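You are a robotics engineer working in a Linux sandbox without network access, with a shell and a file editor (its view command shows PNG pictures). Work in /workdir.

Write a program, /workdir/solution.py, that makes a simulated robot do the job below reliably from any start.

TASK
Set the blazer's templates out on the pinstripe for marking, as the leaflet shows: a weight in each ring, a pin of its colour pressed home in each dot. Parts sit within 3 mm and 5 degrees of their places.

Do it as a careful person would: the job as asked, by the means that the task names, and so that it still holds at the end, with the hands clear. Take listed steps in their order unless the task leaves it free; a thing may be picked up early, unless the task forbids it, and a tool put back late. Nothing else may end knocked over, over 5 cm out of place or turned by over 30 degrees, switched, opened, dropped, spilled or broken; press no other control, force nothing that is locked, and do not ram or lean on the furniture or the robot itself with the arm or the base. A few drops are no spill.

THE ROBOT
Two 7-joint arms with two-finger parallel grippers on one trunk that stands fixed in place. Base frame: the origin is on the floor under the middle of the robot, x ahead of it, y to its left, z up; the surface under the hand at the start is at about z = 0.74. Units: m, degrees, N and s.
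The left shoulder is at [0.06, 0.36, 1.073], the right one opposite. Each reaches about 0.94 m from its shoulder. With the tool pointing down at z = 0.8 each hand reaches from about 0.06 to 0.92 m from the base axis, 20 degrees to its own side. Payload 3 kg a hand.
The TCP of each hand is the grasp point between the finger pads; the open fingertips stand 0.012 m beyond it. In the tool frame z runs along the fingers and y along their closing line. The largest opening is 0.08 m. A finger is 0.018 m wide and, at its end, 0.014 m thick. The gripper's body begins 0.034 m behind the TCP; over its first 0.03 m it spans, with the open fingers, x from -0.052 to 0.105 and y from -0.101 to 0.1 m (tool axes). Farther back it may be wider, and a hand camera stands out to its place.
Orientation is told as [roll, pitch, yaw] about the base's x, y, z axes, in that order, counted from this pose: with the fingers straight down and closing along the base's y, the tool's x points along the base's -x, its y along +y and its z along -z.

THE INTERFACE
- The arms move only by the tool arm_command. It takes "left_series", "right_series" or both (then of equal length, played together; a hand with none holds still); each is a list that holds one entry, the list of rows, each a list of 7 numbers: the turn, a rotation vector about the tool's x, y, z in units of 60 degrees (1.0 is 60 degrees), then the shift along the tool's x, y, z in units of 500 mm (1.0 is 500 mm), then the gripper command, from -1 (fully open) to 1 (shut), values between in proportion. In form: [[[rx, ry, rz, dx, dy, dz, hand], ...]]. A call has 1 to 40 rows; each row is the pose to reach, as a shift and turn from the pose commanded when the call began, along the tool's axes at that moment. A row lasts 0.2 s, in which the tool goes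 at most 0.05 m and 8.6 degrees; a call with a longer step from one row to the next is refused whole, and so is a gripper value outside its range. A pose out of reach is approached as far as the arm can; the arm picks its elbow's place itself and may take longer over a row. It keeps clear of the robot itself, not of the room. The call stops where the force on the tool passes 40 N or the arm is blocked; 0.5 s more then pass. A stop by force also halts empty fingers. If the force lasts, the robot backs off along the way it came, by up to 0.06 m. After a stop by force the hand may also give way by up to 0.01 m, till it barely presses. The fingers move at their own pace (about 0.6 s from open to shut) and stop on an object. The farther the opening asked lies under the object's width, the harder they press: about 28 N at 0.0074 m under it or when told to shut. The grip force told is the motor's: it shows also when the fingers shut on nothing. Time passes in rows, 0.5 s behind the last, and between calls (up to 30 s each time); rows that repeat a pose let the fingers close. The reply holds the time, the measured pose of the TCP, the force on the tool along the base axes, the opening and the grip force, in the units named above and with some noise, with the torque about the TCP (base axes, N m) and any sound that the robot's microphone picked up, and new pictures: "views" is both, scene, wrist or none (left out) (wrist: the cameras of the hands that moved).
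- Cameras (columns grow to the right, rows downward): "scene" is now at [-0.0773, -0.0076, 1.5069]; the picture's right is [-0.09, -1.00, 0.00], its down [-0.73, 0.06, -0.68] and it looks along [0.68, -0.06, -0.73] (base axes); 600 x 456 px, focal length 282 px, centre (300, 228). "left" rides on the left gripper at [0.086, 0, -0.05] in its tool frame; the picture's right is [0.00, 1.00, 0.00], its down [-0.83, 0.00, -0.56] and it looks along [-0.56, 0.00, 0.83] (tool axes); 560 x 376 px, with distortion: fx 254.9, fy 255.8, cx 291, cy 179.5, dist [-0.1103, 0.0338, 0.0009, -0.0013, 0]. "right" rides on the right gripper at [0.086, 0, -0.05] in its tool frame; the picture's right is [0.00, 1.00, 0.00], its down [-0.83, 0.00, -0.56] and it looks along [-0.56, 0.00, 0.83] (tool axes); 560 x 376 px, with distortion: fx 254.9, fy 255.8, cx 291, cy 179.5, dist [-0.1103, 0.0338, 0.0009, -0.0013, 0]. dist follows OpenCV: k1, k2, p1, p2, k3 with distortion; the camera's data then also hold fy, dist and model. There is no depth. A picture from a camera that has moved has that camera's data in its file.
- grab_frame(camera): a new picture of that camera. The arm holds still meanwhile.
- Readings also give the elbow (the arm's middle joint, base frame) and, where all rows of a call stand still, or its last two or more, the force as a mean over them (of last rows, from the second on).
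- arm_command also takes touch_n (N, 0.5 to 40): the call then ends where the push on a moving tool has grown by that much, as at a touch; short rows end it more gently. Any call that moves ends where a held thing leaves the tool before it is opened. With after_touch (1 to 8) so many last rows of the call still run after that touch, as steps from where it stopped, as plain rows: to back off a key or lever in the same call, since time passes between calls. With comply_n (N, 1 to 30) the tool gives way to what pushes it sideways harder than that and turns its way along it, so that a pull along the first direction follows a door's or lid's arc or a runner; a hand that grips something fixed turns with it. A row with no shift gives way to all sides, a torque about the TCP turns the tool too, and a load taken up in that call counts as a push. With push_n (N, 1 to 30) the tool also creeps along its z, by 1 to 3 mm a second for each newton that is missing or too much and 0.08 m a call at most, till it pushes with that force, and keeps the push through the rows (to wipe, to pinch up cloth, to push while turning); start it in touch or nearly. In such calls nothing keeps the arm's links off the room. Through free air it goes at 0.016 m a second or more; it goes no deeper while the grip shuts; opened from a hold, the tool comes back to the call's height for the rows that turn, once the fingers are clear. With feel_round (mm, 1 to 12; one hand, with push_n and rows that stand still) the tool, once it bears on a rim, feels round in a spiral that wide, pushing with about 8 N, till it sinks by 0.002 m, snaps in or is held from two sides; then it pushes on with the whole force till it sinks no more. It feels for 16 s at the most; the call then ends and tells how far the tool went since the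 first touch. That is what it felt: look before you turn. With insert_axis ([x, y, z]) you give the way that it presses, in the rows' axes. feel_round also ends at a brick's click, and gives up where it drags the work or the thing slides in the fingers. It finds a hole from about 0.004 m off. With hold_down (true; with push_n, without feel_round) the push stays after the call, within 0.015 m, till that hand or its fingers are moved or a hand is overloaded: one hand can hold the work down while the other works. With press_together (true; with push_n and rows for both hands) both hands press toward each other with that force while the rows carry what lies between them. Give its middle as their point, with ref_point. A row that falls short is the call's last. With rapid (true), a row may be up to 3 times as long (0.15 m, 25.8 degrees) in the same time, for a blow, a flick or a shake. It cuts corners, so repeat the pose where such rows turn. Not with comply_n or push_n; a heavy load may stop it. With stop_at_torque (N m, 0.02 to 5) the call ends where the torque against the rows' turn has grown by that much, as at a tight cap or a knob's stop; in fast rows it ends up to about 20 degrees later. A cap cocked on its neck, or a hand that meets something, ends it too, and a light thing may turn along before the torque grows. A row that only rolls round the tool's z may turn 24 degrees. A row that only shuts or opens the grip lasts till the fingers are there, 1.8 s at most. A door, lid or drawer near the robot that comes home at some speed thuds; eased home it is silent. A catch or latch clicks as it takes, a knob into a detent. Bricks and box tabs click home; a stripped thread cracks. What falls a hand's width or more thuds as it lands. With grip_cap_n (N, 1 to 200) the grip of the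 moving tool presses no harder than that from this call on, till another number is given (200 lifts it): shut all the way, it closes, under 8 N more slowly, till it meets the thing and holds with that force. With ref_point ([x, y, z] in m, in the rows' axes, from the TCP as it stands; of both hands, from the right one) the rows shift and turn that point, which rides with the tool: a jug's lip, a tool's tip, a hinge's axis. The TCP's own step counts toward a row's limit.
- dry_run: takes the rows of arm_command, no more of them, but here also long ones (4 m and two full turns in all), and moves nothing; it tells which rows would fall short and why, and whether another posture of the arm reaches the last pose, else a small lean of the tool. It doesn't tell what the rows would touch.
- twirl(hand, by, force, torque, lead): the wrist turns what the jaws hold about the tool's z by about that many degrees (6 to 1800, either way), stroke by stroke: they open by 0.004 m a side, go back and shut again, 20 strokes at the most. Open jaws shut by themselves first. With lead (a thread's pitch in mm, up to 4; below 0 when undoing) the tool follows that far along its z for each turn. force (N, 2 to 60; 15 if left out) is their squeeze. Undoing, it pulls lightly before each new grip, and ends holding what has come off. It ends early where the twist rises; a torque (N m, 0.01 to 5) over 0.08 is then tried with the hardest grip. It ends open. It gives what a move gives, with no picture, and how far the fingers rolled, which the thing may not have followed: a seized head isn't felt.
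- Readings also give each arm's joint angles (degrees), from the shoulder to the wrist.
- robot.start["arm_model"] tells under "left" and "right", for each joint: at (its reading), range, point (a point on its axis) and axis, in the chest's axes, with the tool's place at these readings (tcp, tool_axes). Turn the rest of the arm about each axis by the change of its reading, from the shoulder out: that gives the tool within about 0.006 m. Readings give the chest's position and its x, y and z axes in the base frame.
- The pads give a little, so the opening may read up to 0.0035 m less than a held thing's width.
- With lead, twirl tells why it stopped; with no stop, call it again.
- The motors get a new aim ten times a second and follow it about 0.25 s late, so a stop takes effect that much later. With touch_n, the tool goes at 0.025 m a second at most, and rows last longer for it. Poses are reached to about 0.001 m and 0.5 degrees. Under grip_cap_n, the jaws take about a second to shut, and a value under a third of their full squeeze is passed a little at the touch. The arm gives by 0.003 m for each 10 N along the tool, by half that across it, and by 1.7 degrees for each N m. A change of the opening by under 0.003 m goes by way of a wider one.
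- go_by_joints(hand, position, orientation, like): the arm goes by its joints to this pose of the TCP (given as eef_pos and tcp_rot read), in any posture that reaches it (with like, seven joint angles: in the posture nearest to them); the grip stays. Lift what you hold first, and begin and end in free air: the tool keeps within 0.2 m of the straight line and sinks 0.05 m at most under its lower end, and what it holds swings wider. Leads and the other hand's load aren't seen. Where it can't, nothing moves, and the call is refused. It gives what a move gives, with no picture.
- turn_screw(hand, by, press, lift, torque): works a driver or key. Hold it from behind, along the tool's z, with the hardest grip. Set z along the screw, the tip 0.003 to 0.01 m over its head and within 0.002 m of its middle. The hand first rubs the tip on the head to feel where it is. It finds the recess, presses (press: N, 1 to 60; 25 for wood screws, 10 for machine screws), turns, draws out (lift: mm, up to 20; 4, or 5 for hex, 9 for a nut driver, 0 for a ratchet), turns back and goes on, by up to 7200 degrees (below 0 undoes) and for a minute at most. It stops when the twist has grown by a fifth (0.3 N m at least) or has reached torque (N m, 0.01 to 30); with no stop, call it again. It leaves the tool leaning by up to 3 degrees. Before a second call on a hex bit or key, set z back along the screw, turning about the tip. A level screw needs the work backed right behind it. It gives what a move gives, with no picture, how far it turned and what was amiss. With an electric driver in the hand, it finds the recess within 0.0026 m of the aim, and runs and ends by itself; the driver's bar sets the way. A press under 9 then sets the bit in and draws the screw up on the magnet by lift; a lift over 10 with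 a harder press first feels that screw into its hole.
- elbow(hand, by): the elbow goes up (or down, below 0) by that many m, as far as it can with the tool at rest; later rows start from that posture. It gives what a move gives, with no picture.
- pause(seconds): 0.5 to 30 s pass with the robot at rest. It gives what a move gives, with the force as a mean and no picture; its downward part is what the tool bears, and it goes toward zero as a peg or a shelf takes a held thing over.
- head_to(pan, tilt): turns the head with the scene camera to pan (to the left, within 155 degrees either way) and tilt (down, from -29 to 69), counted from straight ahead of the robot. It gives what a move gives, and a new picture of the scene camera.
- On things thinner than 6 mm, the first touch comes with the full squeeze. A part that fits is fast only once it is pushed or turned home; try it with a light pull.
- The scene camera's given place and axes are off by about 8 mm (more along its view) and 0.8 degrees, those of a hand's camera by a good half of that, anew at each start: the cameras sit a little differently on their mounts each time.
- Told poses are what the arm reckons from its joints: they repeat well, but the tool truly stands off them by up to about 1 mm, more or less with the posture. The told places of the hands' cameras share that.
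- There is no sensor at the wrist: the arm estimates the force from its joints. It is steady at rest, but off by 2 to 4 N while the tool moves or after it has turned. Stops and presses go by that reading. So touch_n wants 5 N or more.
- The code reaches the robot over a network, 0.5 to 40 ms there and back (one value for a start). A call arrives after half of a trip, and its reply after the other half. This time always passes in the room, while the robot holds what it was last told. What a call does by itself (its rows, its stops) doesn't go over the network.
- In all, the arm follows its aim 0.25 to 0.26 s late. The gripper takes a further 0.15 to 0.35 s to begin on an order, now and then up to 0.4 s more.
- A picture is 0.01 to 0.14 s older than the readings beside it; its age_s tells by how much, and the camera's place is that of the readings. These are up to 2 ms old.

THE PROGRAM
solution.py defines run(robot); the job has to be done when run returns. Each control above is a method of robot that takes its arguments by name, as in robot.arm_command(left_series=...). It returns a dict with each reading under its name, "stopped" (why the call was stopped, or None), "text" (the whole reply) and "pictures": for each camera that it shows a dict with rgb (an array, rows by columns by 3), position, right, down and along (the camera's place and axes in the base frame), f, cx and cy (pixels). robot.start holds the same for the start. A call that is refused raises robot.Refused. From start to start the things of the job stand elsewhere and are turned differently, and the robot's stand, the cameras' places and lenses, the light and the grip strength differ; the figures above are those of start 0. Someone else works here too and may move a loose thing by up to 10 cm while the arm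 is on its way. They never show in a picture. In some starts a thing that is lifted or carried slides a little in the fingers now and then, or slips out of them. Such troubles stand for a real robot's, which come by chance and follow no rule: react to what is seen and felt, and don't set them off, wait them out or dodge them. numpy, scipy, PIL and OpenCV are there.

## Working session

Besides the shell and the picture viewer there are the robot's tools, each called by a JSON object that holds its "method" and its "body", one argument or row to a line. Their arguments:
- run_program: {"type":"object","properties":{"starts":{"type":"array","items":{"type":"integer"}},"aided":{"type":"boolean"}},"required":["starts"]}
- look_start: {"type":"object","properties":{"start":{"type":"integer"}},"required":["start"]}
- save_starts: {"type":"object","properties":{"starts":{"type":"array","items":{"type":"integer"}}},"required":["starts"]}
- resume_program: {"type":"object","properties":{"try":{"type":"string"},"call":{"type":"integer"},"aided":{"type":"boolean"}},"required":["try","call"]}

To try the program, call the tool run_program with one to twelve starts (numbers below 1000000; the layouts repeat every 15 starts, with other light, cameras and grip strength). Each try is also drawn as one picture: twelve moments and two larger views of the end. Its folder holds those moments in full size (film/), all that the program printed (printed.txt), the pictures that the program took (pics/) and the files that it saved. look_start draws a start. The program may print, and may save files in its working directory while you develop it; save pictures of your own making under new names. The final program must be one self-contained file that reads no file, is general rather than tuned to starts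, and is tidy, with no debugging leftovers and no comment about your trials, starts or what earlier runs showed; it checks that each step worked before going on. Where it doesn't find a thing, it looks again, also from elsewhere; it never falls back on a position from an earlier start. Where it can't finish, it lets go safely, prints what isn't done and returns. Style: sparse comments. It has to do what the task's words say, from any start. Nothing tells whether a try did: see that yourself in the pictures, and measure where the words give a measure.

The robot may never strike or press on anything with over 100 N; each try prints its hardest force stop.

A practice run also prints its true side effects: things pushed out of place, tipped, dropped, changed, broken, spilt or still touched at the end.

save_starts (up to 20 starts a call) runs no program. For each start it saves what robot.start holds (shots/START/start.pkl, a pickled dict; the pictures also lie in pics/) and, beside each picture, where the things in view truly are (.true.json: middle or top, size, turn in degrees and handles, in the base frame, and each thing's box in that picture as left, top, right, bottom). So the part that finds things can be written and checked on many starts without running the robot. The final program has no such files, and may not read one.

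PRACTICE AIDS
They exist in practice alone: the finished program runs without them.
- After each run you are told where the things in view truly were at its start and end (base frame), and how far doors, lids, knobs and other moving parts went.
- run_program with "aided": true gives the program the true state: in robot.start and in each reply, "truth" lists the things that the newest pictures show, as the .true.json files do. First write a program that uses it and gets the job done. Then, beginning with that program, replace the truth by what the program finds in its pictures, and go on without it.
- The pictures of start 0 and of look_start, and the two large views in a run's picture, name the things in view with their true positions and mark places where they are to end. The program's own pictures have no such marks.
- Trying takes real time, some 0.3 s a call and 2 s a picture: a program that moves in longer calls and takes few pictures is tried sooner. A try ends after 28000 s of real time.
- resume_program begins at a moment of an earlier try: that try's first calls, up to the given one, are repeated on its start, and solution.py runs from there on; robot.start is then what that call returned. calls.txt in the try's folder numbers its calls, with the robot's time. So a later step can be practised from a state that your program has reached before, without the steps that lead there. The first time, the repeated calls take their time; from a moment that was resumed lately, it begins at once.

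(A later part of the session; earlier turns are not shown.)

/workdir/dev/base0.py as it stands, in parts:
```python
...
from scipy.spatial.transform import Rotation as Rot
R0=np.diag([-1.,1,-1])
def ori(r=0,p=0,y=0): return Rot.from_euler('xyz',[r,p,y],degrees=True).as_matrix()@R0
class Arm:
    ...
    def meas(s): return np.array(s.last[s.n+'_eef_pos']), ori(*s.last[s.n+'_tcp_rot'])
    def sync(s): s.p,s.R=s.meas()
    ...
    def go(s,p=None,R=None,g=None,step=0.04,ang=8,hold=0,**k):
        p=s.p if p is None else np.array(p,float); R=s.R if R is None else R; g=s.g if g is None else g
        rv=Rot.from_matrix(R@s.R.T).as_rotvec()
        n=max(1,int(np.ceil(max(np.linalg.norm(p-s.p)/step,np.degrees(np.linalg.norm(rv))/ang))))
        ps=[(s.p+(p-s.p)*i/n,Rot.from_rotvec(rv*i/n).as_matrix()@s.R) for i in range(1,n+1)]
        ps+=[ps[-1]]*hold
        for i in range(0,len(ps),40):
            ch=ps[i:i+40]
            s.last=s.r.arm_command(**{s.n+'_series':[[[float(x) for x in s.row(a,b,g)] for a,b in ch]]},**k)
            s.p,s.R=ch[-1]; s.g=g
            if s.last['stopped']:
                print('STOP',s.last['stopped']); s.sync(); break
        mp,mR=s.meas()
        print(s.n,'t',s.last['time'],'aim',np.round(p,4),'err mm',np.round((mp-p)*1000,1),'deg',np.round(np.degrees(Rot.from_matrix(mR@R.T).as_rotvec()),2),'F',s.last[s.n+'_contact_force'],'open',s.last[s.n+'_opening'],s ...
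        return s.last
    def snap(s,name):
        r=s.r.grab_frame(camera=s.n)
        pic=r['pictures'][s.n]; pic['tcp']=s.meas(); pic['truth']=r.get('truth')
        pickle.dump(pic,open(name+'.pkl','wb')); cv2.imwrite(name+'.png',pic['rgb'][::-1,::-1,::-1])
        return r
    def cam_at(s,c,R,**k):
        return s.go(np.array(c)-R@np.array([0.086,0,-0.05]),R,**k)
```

{"method": "run_program", "body": {
  "starts": [0],
  "aided": true
}}

```text
start 0: the program ran to its end; ended at 43 s after 45 calls; force stops 0; side effects: none; picture: runs/003_start0/film.png
truly, at the start (base frame, m): collar template middle [0.545, 0.252, 0.75], turned 12.0 degrees; cloth weight middle [0.761, 0.213, 0.755], turned -3.0 degrees; flap template middle [0.55, 0.377, 0.75], turned 178.0 degrees; cloth weight middle [0.872, 0.273, 0.755], turned -30.0 degrees; cuff template middle [0.453, -0.472, 0.75], turned 177.0 degrees; cloth weight middle [0.769, 0.101, 0.755], turned 5.0 degrees; lapel template middle [0.556, -0.358, 0.75], turned 175.0 degrees; cloth weight middle [0.78, 0.01, 0.755], turned 90.0 degrees; red marking pin middle [0.731, -0.231, 0.746], turned -170.0 degrees; blue marking pin middle [0.727, -0.433, 0.746], turned 178.0 degrees; blue marking pin middle [0.748, -0.157, 0.746], turned -148.0 degrees; red marking pin middle [0.8, -0.073, 0.746], turned 11.0 degrees; red marking pin middle [0.81, -0.377, 0.746], turned 112.0 degrees; leaflet middle [0.915, -0.032, 0.873], turned -90.0 degrees
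truly, at the end (base frame, m): collar template middle [0.545, 0.252, 0.75], turned 12.0 degrees; cloth weight middle [0.761, 0.213, 0.755], turned -3.0 degrees; flap template middle [0.55, 0.377, 0.75], turned 178.0 degrees; cloth weight middle [0.872, 0.273, 0.755], turned -30.0 degrees; cuff template middle [0.453, -0.472, 0.75], turned 177.0 degrees; cloth weight middle [0.769, 0.101, 0.755], turned 5.0 degrees; lapel template middle [0.556, -0.358, 0.75], turned 175.0 degrees; cloth weight middle [0.78, 0.01, 0.755], turned 90.0 degrees; red marking pin middle [0.731, -0.231, 0.746], turned -170.0 degrees; blue marking pin middle [0.727, -0.433, 0.746], turned 178.0 degrees; blue marking pin middle [0.748, -0.157, 0.746], turned -148.0 degrees; red marking pin middle [0.81, -0.377, 0.746], turned 112.0 degrees; small button back middle [0.55, 0.49, 0.747], turned 164.0 degrees; large satin button shell middle [0.53, 0.575, 0.745], turned 90.0 degrees; small button back middle [0.525, 0.645, 0.747], turned -159.0 degrees; large button back middle [0.625, 0.485, 0.747], turned 90.0 degrees
0  1.176e+02 -1.000e-01] deg [-0.17 -0.1  -0.09] F [0.6, 1.6, 0.3] open 0.0802 0.1 q [-15.6, 38.5, 4.1, 97.4, -9.1, 77.8, -7.1]
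left t 25.8 aim [0.6  0.3  0.95] err mm [ -3.1 118.3  -0.7] deg [ 0.1  0.1 -0. ] F [0.4, 0.8, -0.4] open 0.0802 0.1 q [-15.1, 8.1, 9.0, 127.9, -2.0, 44.3, -4.8]
left t 27.5 aim [0.74  0.213 0.82 ] err mm [ -2.3 118.3   0.2] deg [-0.   0.1  0.1] F [0.4, 1.9, -0.8] open 0.0802 0.0 q [-6.0, 41.9, 9.5, 96.1, -9.3, 42.8, 8.1]
left t 29.9 aim [0.5 0.4 1. ] err mm [ -3.  118.1  -1.3] deg [ 0.  -0.3  0. ] F [1.1, 0.9, -0.5] open 0.0802 0.1 q [-24.5, -8.8, 4.5, 140.3, 1.1, 48.3, -20.7]
right t 31.9 aim [ 0.5993 -0.358   0.8605] err mm [-0.4 -0.6  0.7] deg [ 0.08 -0.   -0.26] F [-1.3, 2.6, 1.7] open 0.0802 0.0 q [-0.7, 34.5, 0.8, 99.0, -0.1, 80.4, 0.5]
right t 33.3 aim [ 0.4963 -0.472   0.8305] err mm [-0.8 -0.3  0.4] deg [ 0.25  0.   -0.17] F [0.0, 1.3, 1.2] open 0.0802 0.0 q [-7.6, 24.9, -4.5, 121.5, -5.0, 67.1, -8.8]
right t 35.0 aim [ 0.6  -0.4   0.95] err mm [-0.3  0.   0.6] deg [-0.2  0.  -0.3] F [-1.3, -1.1, 0.4] open 0.0802 0.1 q [-3.8, 8.0, -0.4, 127.6, -0.2, 44.3, -3.8]
right t 36.9 aim [ 0.727 -0.433  0.79 ] err mm [-0.5 -0.4  0.3] deg [-0.1  0.1 -0.3] F [0.0, -0.9, 0.3] open 0.0802 0.1 q [-5.6, 43.6, -0.7, 97.6, 0.5, 39.0, -6.3]
right t 38.1 aim [ 0.81  -0.377  0.79 ] err mm [-0.1 -0.5 -0.3] deg [-0.2  0.2 -0.3] F [-1.0, 0.1, 0.8] open 0.0802 0.1 q [-1.0, 57.7, -0.4, 70.8, 0.1, 51.7, -1.0]
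right t 39.7 aim [ 0.72  -0.231  0.82 ] err mm [-0.2 -1.1  0.3] deg [-0.2 -0.1 -0.3] F [-1.2, -1.3, 0.2] open 0.0802 0.0 q [10.5, 40.4, 0.6, 98.1, -1.0, 41.4, 12.0]
right t 42.1 aim [ 0.5  -0.45  1.  ] err mm [-0.2  0.  -0.6] deg [-0.  -0.1 -0.1] F [0.3, -0.1, 0.0] open 0.0802 0.1 q [-4.2, -11.6, -7.3, 143.0, -1.9, 48.4, -10.1]
time: 43.2
left_eef_pos: [0.4969, 0.5182, 0.9991]
left_tcp_rot: [0.1, 0.0, 0.1]
left_contact_force: [0.8, 1.1, -2.0]
left_ft_torque: [-0.14, 0.13, -0.05]
left_opening: 0.0802
left_gripper_force: 0.1
left_joint angles: [-24.4, -8.7, 4.5, 140.1, 0.9, 48.6, -20.5]
left_elbow: [0.093, 0.368, 1.3981]
right_eef_pos: [0.4999, -0.4501, 0.9999]
right_tcp_rot: [-0.1, 0.1, -0.1]
right_contact_force: [0.5, 0.5, 0.4]
right_ft_torque: [-0.56, 0.03, 0.12]
right_opening: 0.0802
right_gripper_force: 0.0
right_joint angles: [-4.2, -11.5, -7.3, 142.7, -2.0, 48.7, -9.9]
right_elbow: [0.0769, -0.3721, 1.3989]
chest position: [0.0001, 0.0001, 1.0732]
chest axes: [[1.0, 0.0, 0.0], [0.0, 1.0, 0.0], [0.0, 0.0, 1.0]]
head pan, tilt: [0.0, 46.0]
```

```bash
cd /workdir/runs/003_start0; ls . film pics; head -c 6000 printed.txt; head -20 calls.txt | cut -c1-300
```

```text
.:
board.pkl
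board.png
board_l.pkl
board_l.png
board_r.pkl
board_r.png
calls.txt
collar.pkl
collar.png
cuff.pkl
cuff.png
film
film.png
flap.pkl
flap.png
lapel.pkl
lapel.png
leaf_all.pkl
leaf_all.png
leaf_bot0.pkl
leaf_bot0.png
leaf_bot1.pkl
leaf_bot1.png
leaf_bot2.pkl
leaf_bot2.png
leaf_top0.pkl
leaf_top0.png
leaf_top1.pkl
leaf_top1.png
leaf_top2.pkl
leaf_top2.png
leaf_top3.pkl
leaf_top3.png
pics
pin1.pkl
pin1.png
pin2.pkl
pin2.png
pin3.pkl
pin3.png
printed.txt
solution.py
weight.pkl
weight.png

film:
00_0s.png
01_6s.png
02_11s.png
03_11s.png
04_17s.png
05_23s.png
06_30s.png
07_35s.png
08_42s.png
09_42s.png
10_43s.png
11_43s.png

pics:
000_left.json
000_left.png
000_right.json
000_right.png
000_scene.json
000_scene.png
003_left.json
003_left.png
005_left.json
005_left.png
008_left.json
008_left.png
010_left.json
010_left.png
012_left.json
012_left.png
014_left.json
014_left.png
017_left.json
017_left.png
019_left.json
019_left.png
023_left.json
023_left.png
025_left.json
025_left.png
027_left.json
027_left.png
030_left.json
030_left.png
032_left.json
032_left.png
035_left.json
035_left.png
039_right.json
039_right.png
041_right.json
041_right.png
045_right.json
045_right.png
047_right.json
047_right.png
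049_right.json
049_right.png
052_scene.json
052_scene.png
right t 1.4 aim [ 0.45 -0.45  1.05] err mm [-0.7  0.   0.3] deg [0.2 0.  0.1] F [0.2, 0.6, 2.5] open 0.0802 0.0 q [-7.1, -24.7, -5.7, 147.2, -2.7, 57.5, -11.1]
left t 3.1 aim [ 0.719  -0.03    1.0001] err mm [0.1 0.  0.4] deg [0.16 0.3  0.12] F [-0.8, 1.5, -0.1] open 0.0802 0.0 q [36.5, 31.2, -5.7, 94.8, -35.1, 27.8, 60.2]
taken dict_keys(['stopped', 'text', 'taken', 'truth', 'pictures'])
left t 4.8 aim [0.844  0.1    0.9851] err mm [-0.2  0.  -0.3] deg [0.  0.1 0. ] F [-0.2, -0.6, -0.7] open 0.0802 0.0 q [19.0, 42.3, -0.5, 80.6, -25.7, 25.0, 39.0]
left t 6.0 aim [0.844  0.     0.9851] err mm [0.7 0.3 0. ] deg [0.08 0.   0.16] F [-1.4, 1.1, -1.9] open 0.0802 0.1 q [27.0, 51.5, -1.6, 63.9, -25.4, 34.5, 43.8]
left t 7.3 aim [ 0.844  -0.08    0.9851] err mm [-0.9  0.6  0.2] deg [-0.   0.1  0.1] F [-0.4, 2.0, -0.7] open 0.0802 0.1 q [32.4, 70.9, -1.4, 28.9, -22.1, 51.0, 42.0]
left t 8.2 aim [ 0.844  -0.16    0.9851] err mm [-0.6 80.8  0.2] deg [-0.  -0.   0.1] F [-0.8, 0.4, 0.3] open 0.0802 0.0 q [32.4, 70.9, -1.4, 29.0, -22.2, 50.9, 42.0]
left t 9.5 aim [ 0.8192 -0.16    0.8778] err mm [-0.5 80.6 -0.3] deg [-0.09  0.1   0.16] F [-0.5, -1.6, -0.2] open 0.0802 0.0 q [31.9, 77.8, 1.2, 28.0, -18.3, 53.2, 40.4]
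left t 11.2 aim [ 0.8192 -0.03    0.8778] err mm [-0.6 80.1  0.2] deg [-0.09 -0.    0.06] F [-0.5, 1.2, -0.8] open 0.0802 0.0 q [19.2, 52.8, 5.0, 74.1, -26.0, 31.1, 41.2]
left t 12.6 aim [0.8192 0.1    0.8778] err mm [-0.8 80.   0. ] deg [-0.09 -0.   -0.04] F [-1.3, -0.7, -0.4] open 0.0802 0.1 q [7.9, 45.1, 6.1, 89.0, -24.7, 22.1, 32.2]
left t 14.3 aim [0.6992 0.     0.9928] err mm [-0.3 80.3 -0.1] deg [ 0.09 -0.    0.04] F [-1.1, 0.1, 1.3] open 0.0802 0.0 q [18.9, 21.5, 5.7, 108.9, -26.8, 28.2, 45.1]
left t 16.6 aim [ 0.6333 -0.04    0.9605] err mm [-0.4 80.2 -0.7] deg [-0.25  0.   -0.13] F [0.5, 0.1, -0.7] open 0.0802 0.0 q [13.8, 50.5, 18.8, 59.2, 1.9, 102.0, 29.6]
left t 18.0 aim [0.6333 0.06   0.8605] err mm [-0.2 80.3 -0.5] deg [-0.25  0.1  -0.13] F [-0.8, 1.2, -1.1] open 0.0802 0.0 q [6.4, 47.8, 15.6, 78.2, -0.1, 87.5, 20.1]
left t 19.8 aim [ 0.6333 -0.16    0.8605] err mm [ -1.6 118.2  -0.4] deg [-0.08  0.    0.06] F [1.1, 1.0, -2.4] open 0.0802 0.1 q [24.4, 74.1, 17.5, 30.6, 1.4, 105.2, 33.8]
left t 22.8 aim [0.5933 0.25   0.8605] err mm [-2.400e+00  1.185e+02  1.000e-01] deg [-0.17 -0.1  -0.09] F [0.3, -1.8, -1.1] open 0.0802 0.1 q [-9.1, 33.6, 9.4, 101.3, -5.0, 79.5, 2.6]
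left t 24.2 aim [0.5933 0.377  0.8305] err mm [-1.900e+00  1.176e+02 -1.000e-01] deg [-0.17 -0.1  -0.09] F [0.6, 1.6, 0.3] open 0.0802 0.1 q [-15.6, 38.5, 4.1, 97.4, -9.1, 77.8, -7.1]
left t 25.8 aim [0.6  0.3  0.95] err mm [ -3.1 118.3  -0.7] deg [ 0.1  0.1 -0. ] F [0.4, 0.8, -0.4] open 0.0802 0.1 q [-15.1, 8.1, 9.0, 127.9, -2.0, 44.3, -4.8]
left t 27.5 aim [0.74  0.213 0.82 ] err mm [ -2.3 118.3   0.2] deg [-0.   0.1  0.1] F [0.4, 1.9, -0.8] open 0.0802 0.0 q [-6.0, 41.9, 9.5, 96.1, -9.3, 42.8, 8.1]
left t 29.9 aim [0.5 0.4 1. ] err mm [ -3.  118.1  -1.3] deg [ 0.  -0.3  0. ] F [1.1, 0.9, -0.5] open 0.0802 0.1 q [-24.5, -8.8, 4.5, 140.3, 1.1, 48.3, -20.7]
right t 31.9 aim [ 0.5993 -0.358   0.8605] err mm [-0.4 -0.6  0.7] deg [ 0.08 -0.   -0.26] F [-1.3, 2.6, 1.7] open 0.0802 0.0 q [-0.7, 34.5, 0.8, 99.0, -0.1, 80.4, 0.5]
right t 33.3 aim [ 0.4963 -0.472   0.8305] err mm [-0.8 -0.3  0.4] deg [ 0.25  0.   -0.17] F [0.0, 1.3, 1.2] open 0.0802 0.0 q [-7.6, 24.9, -4.5, 121.5, -5.0, 67.1, -8.8]
right t 35.0 aim [ 0.6  -0.4   0.95] err mm [-0.3  0.   0.6] deg [-0.2  0.  -0.3] F [-1.3, -1.1, 0.4] open 0.0802 0.1 q [-3.8, 8.0, -0.4, 127.6, -0.2, 44.3, -3.8]
right t 36.9 aim [ 0.727 -0.433  0.79 ] err mm [-0.5 -0.4  0.3] deg [-0.1  0.1 -0.3] F [0.0, -0.9, 0.3] open 0.0802 0.1 q [-5.6, 43.6, -0.7, 97.6, 0.5, 39.0, -6.3]
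right t 38.1 aim [ 0.81  -0.377  0.79 ] err mm [-0.1 -0.5 -0.3] deg [-0.2  0.2 -0.3] F [-1.0, 0.1, 0.8] open 0.0802 0.1 q [-1.0, 57.7, -0.4, 70.8, 0.1, 51.7, -1.0]
right t 39.7 aim [ 0.72  -0.231  0.82 ] err mm [-0.2 -1.1  0.3] deg [-0.2 -0.1 -0.3] F [-1.2, -1.3, 0.2] open 0.0802 0.0 q [10.5, 40.4, 0.6, 98.1, -1.0, 41.4, 12.0]
right t 42.1 aim [ 0.5  -0.45  1.  ] err mm [-0.2  0.  -0.6] deg [-0.  -0.1 -0.1] F [0.3, -0.1, 0.0] open 0.0802 0.1 q [-4.2, -11.6, -7.3, 143.0, -1.9, 48.4, -10.1]
time: 43.2
left_eef_pos: [0.4969, 0.5182, 0.9991]
left_tcp_rot: [0.1, 0.0, 0.1]
left_contact_force: [0.8, 1.1, -2.0]
left_ft_torque: [-0.14, 0.13, -0.05]
left_opening: 0.0802
left_gripper_force: 0.1
left_joint angles: [-24.4, -8.7, 4.5, 140.1, 0.9, 48.6, -20.5]
left_elbow: [0.093, 0.368, 1.3981]
right_eef_pos: [0.4999, -0.4501, 0.9999]
right_tcp_rot: [-0.1, 0.1, -0.1]
right_contact_force: [0.5, 0.5, 0.4]
right_ft_torque: [-0.56, 0.03, 0.12]
right_opening: 0.0802
right_gripper_force: 0.0
right_joint angles: [-4.2, -11.5, -7.3, 142.7, -2.0, 48.7, -9.9]
right_elbow: [0.0769, -0.3721, 1.3989]
chest position: [0.0001, 0.0001, 1.0732]
chest axes: [[1.0, 0.0, 0.0], [0.0, 1.0, 0.0], [0.0, 0.0, 1.0]]
head pan, tilt: [0.0, 46.0]
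1 1.4 s arm_command
2 3.1 s arm_command
3 3.1 s grab_frame
4 4.8 s arm_command
5 4.8 s grab_frame
6 6.0 s arm_command
7 6.0 s grab_frame
8 7.3 s arm_command
9 7.4 s grab_frame
10 8.2 s arm_command
11 8.2 s grab_frame
12 9.5 s arm_command
13 9.6 s grab_frame
14 11.2 s arm_command
15 11.2 s grab_frame
16 12.6 s arm_command
17 12.6 s grab_frame
18 14.3 s arm_command
19 16.6 s arm_command
20 16.6 s grab_frame
```

View /workdir/runs/003_start0/film.png

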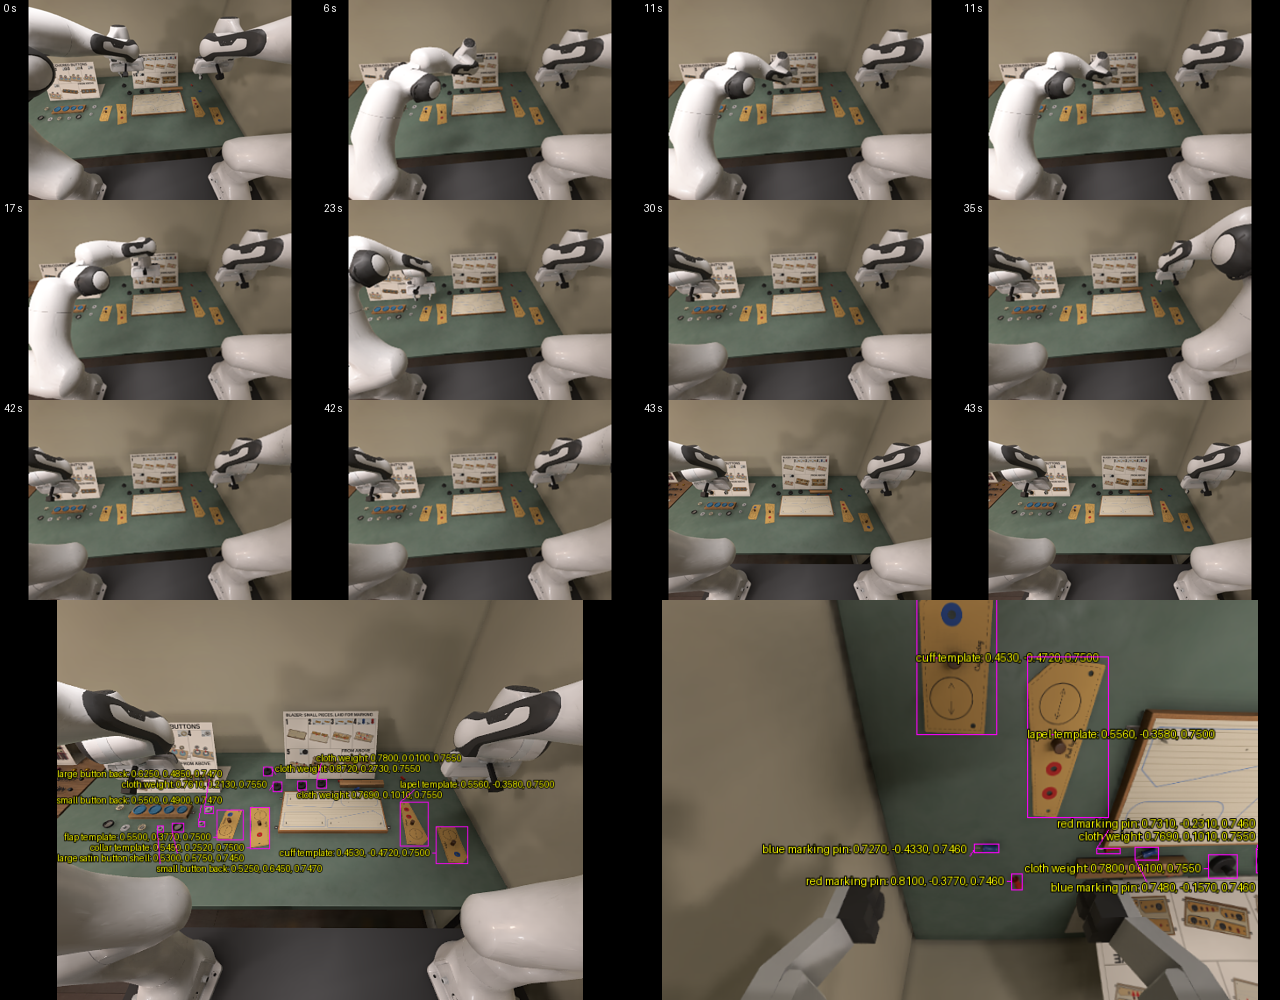

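```bash
cd /workdir; cat > mon.py <<'E'
import sys,cv2,numpy as np
# mon.py cols scale files...
c=int(sys.argv[1]); sc=float(sys.argv[2]); ims=[cv2.imread(f) for f in sys.argv[3:]]
h=max(i.shape[0] for i in ims); w=max(i.shape[1] for i in ims)
out=[]
for f,i in zip(sys.argv[3:],ims):
    i=cv2.copyMakeBorder(i,0,h-i.shape[0],0,w-i.shape[1],0)
    i=cv2.resize(i,None,fx=sc,fy=sc,interpolation=cv2.INTER_CUBIC if sc>1 else cv2.INTER_AREA)
    cv2.putText(i,f.split('/')[-1][:-4],(4,14),0,0.5,(255,255,0),1); out.append(i)
while len(out)%c: out.append(out[0]*0)
cv2.imwrite('/workdir/m.png',np.vstack([np.hstack(out[i:i+c]) for i in range(0,len(out),c)]))
E
cd runs/003_start0; python3 ../../mon.py 2 1.7 leaf_all.png leaf_top0.png leaf_top1.png leaf_top2.png leaf_bot0.png leaf_bot1.png; cp ../../m.png ../../m1.png;  python3 ../../mon.py 2 1.7 board.png board_r.png lapel.png cuff.png pin1.png pin2.png pin3.png collar.png
```

```text
(no output)
```

View /workdir/m1.png

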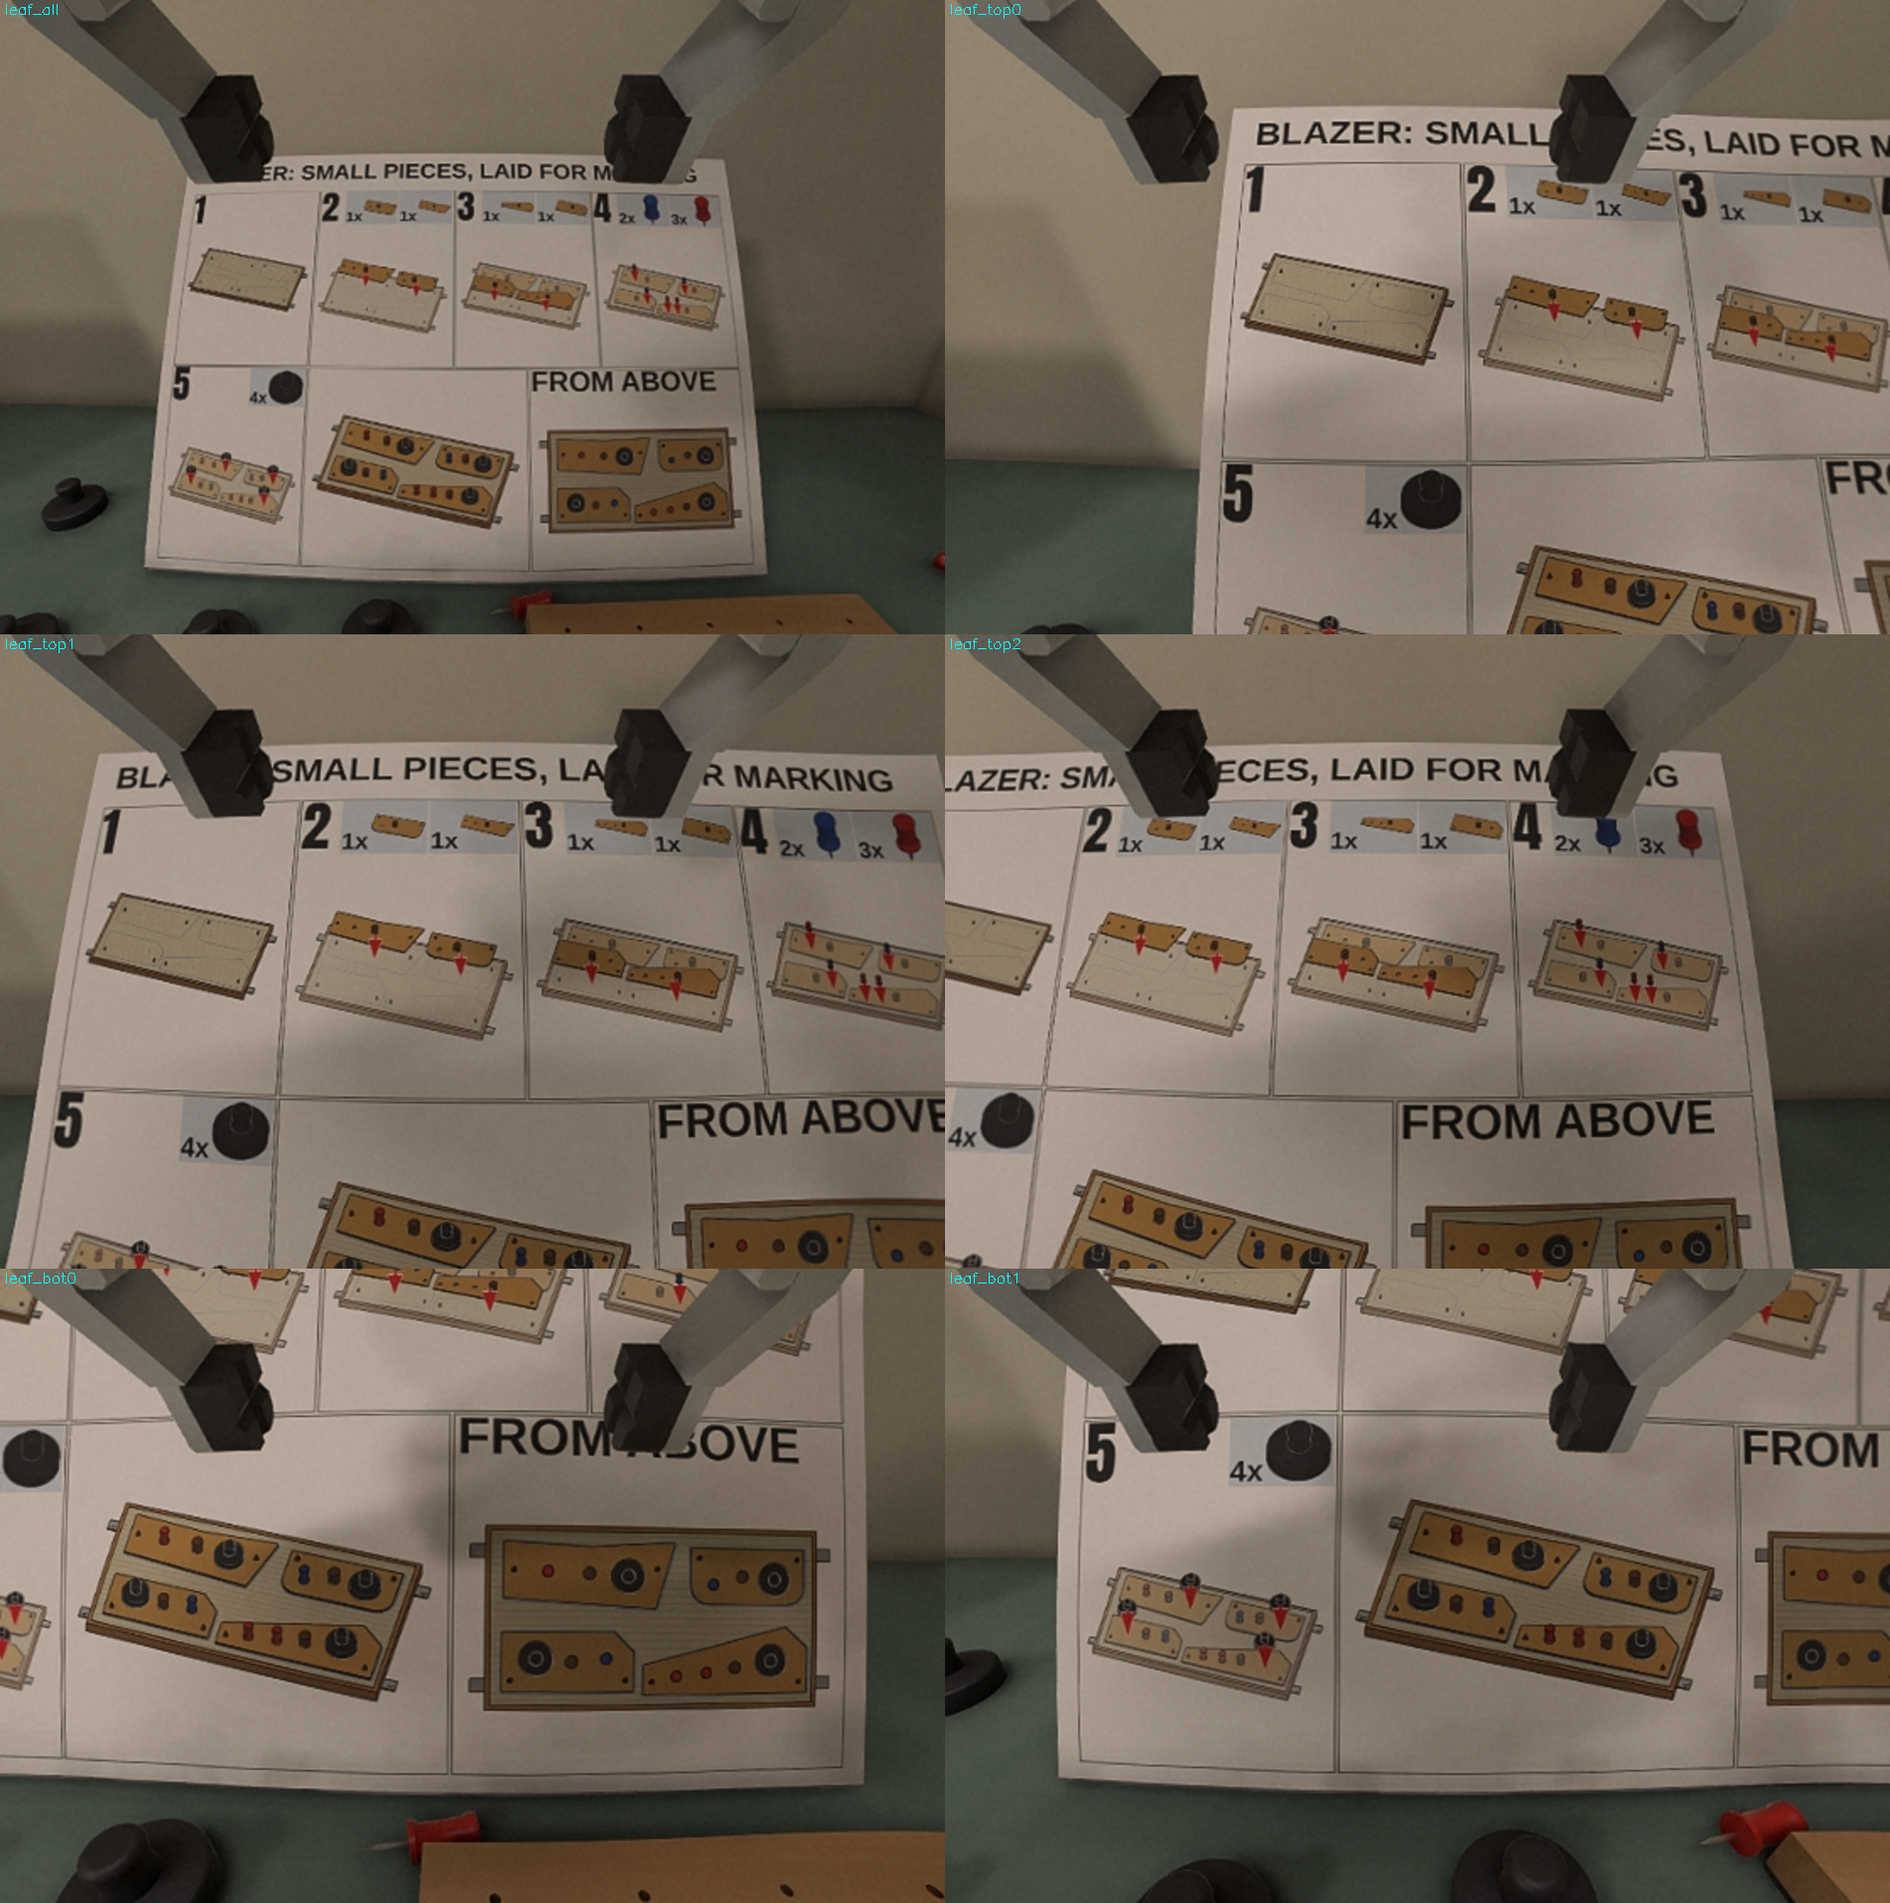

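View /workdir/m.png

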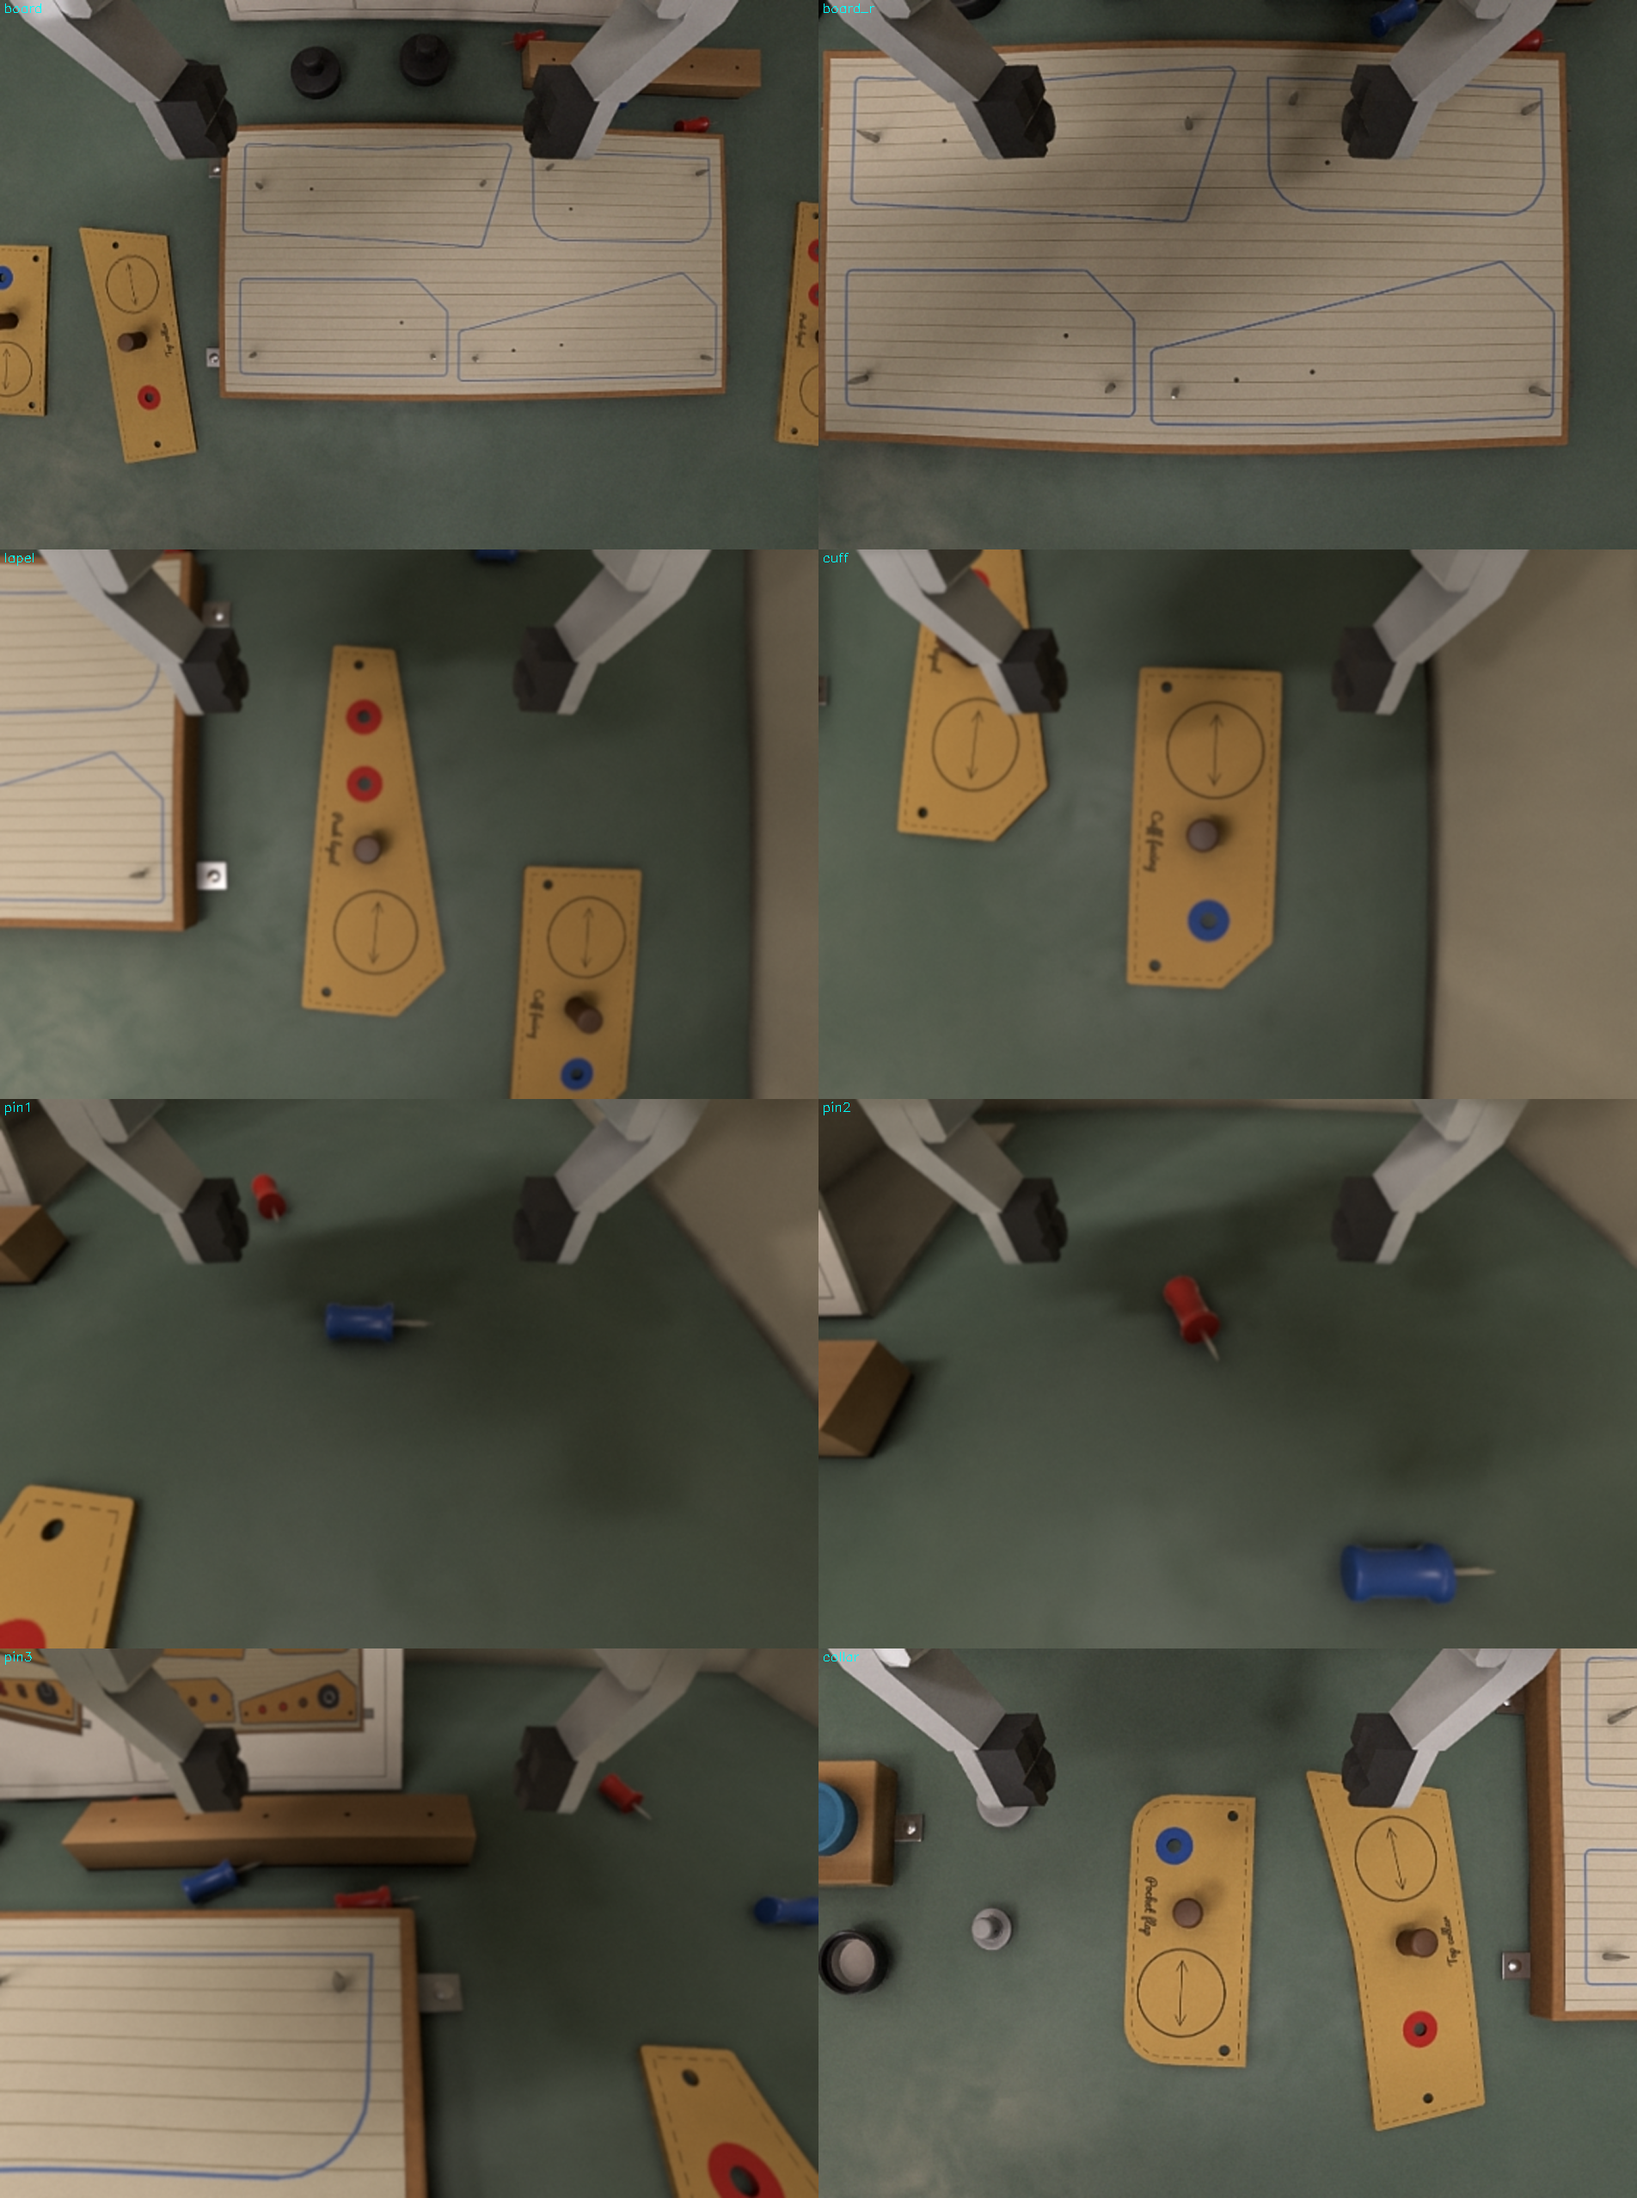

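```bash
cd /workdir; python3 - <<'E'
s=open('dev/base0.py').read()
s=s.replace("        mp,mR=s.meas()\n","        mp,mR=s.meas()\n        if np.linalg.norm(mp-s.p)>0.004: print('SHORT',{k:v for k,v in s.last.items() if not k.startswith(('left_','right_','chest','text','truth'))}); s.sync()\n")
s=s.replace("R0=np.diag","np.set_printoptions(suppress=True,linewidth=200)\nR0=np.diag")
open('dev/base0.py','w').write(s)
E
cat dev/base0.py > solution.py; cat >> solution.py <<'E'
def run(robot):
    L=Arm(robot,'left'); R=Arm(robot,'right')
    T=robot.start['truth']
    print(type(T), [ (t['name'],t['centre'],t['tilt'],t['foot_top_z']) for t in T if 'pin' in t['name']])
    L.go([0.45,0.45,1.05])
    odd=[t for t in T if 'marking pin' in t['name'] and (t['centre'][2]>0.7465)]
    for i,t in enumerate(odd):
        c=np.array(t['centre'])
        for j,y in enumerate((10,90)):
            R.go([R.p[0],R.p[1],0.9]); 
            Q=ori(0,-15,y)
            p=c+np.array([0,0,0.045])
            R.go([p[0],p[1],0.9],Q); R.go(p,Q); R.snap(f'odd{i}_{j}')
    R.go([R.p[0],R.p[1],0.95])
    if len(odd)==2 and abs(odd[0]['centre'][1]-odd[1]['centre'][1])<0.002:
        R.go([0.5,-0.12,0.95],ori())
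        L.cam_at([0.48,0.16,1.04],ori(0,-56,-90)); L.snap('side_open')
        R.go(g=0.7,hold=5); L.snap('side_12'); R.snap('own_12')
        R.go(R=ori(0,0,90)); L.snap('front_12')
        R.go(g=0.25,hold=5); L.snap('front_30'); R.snap('own_30')
        R.go(g=-1,hold=5); L.snap('front_80')
        R.go(g=1,hold=5); L.snap('front_0'); R.snap('own_0')
        R.go(R=ori(0,0,0)); R.go(R=ori(0,0,-90)); L.snap('back_0')
        r=robot.dry_run(right_series=[[[0,0,0,0,1.5,0,1]]]); print(r)
        r=robot.dry_run(right_series=[[[0,0,0,0,0.1,0,1],[0,0,0,0,0.1,0.1,1]]]); print(r)
        r=robot.dry_run(right_series=[[[0,0,0,0.5,0,0,1]]]); print(r)
        r=robot.dry_run(right_series=[[[0,0,1.5,0,0,0,1]]]); print(r)
E
```

```text
(no output)
```

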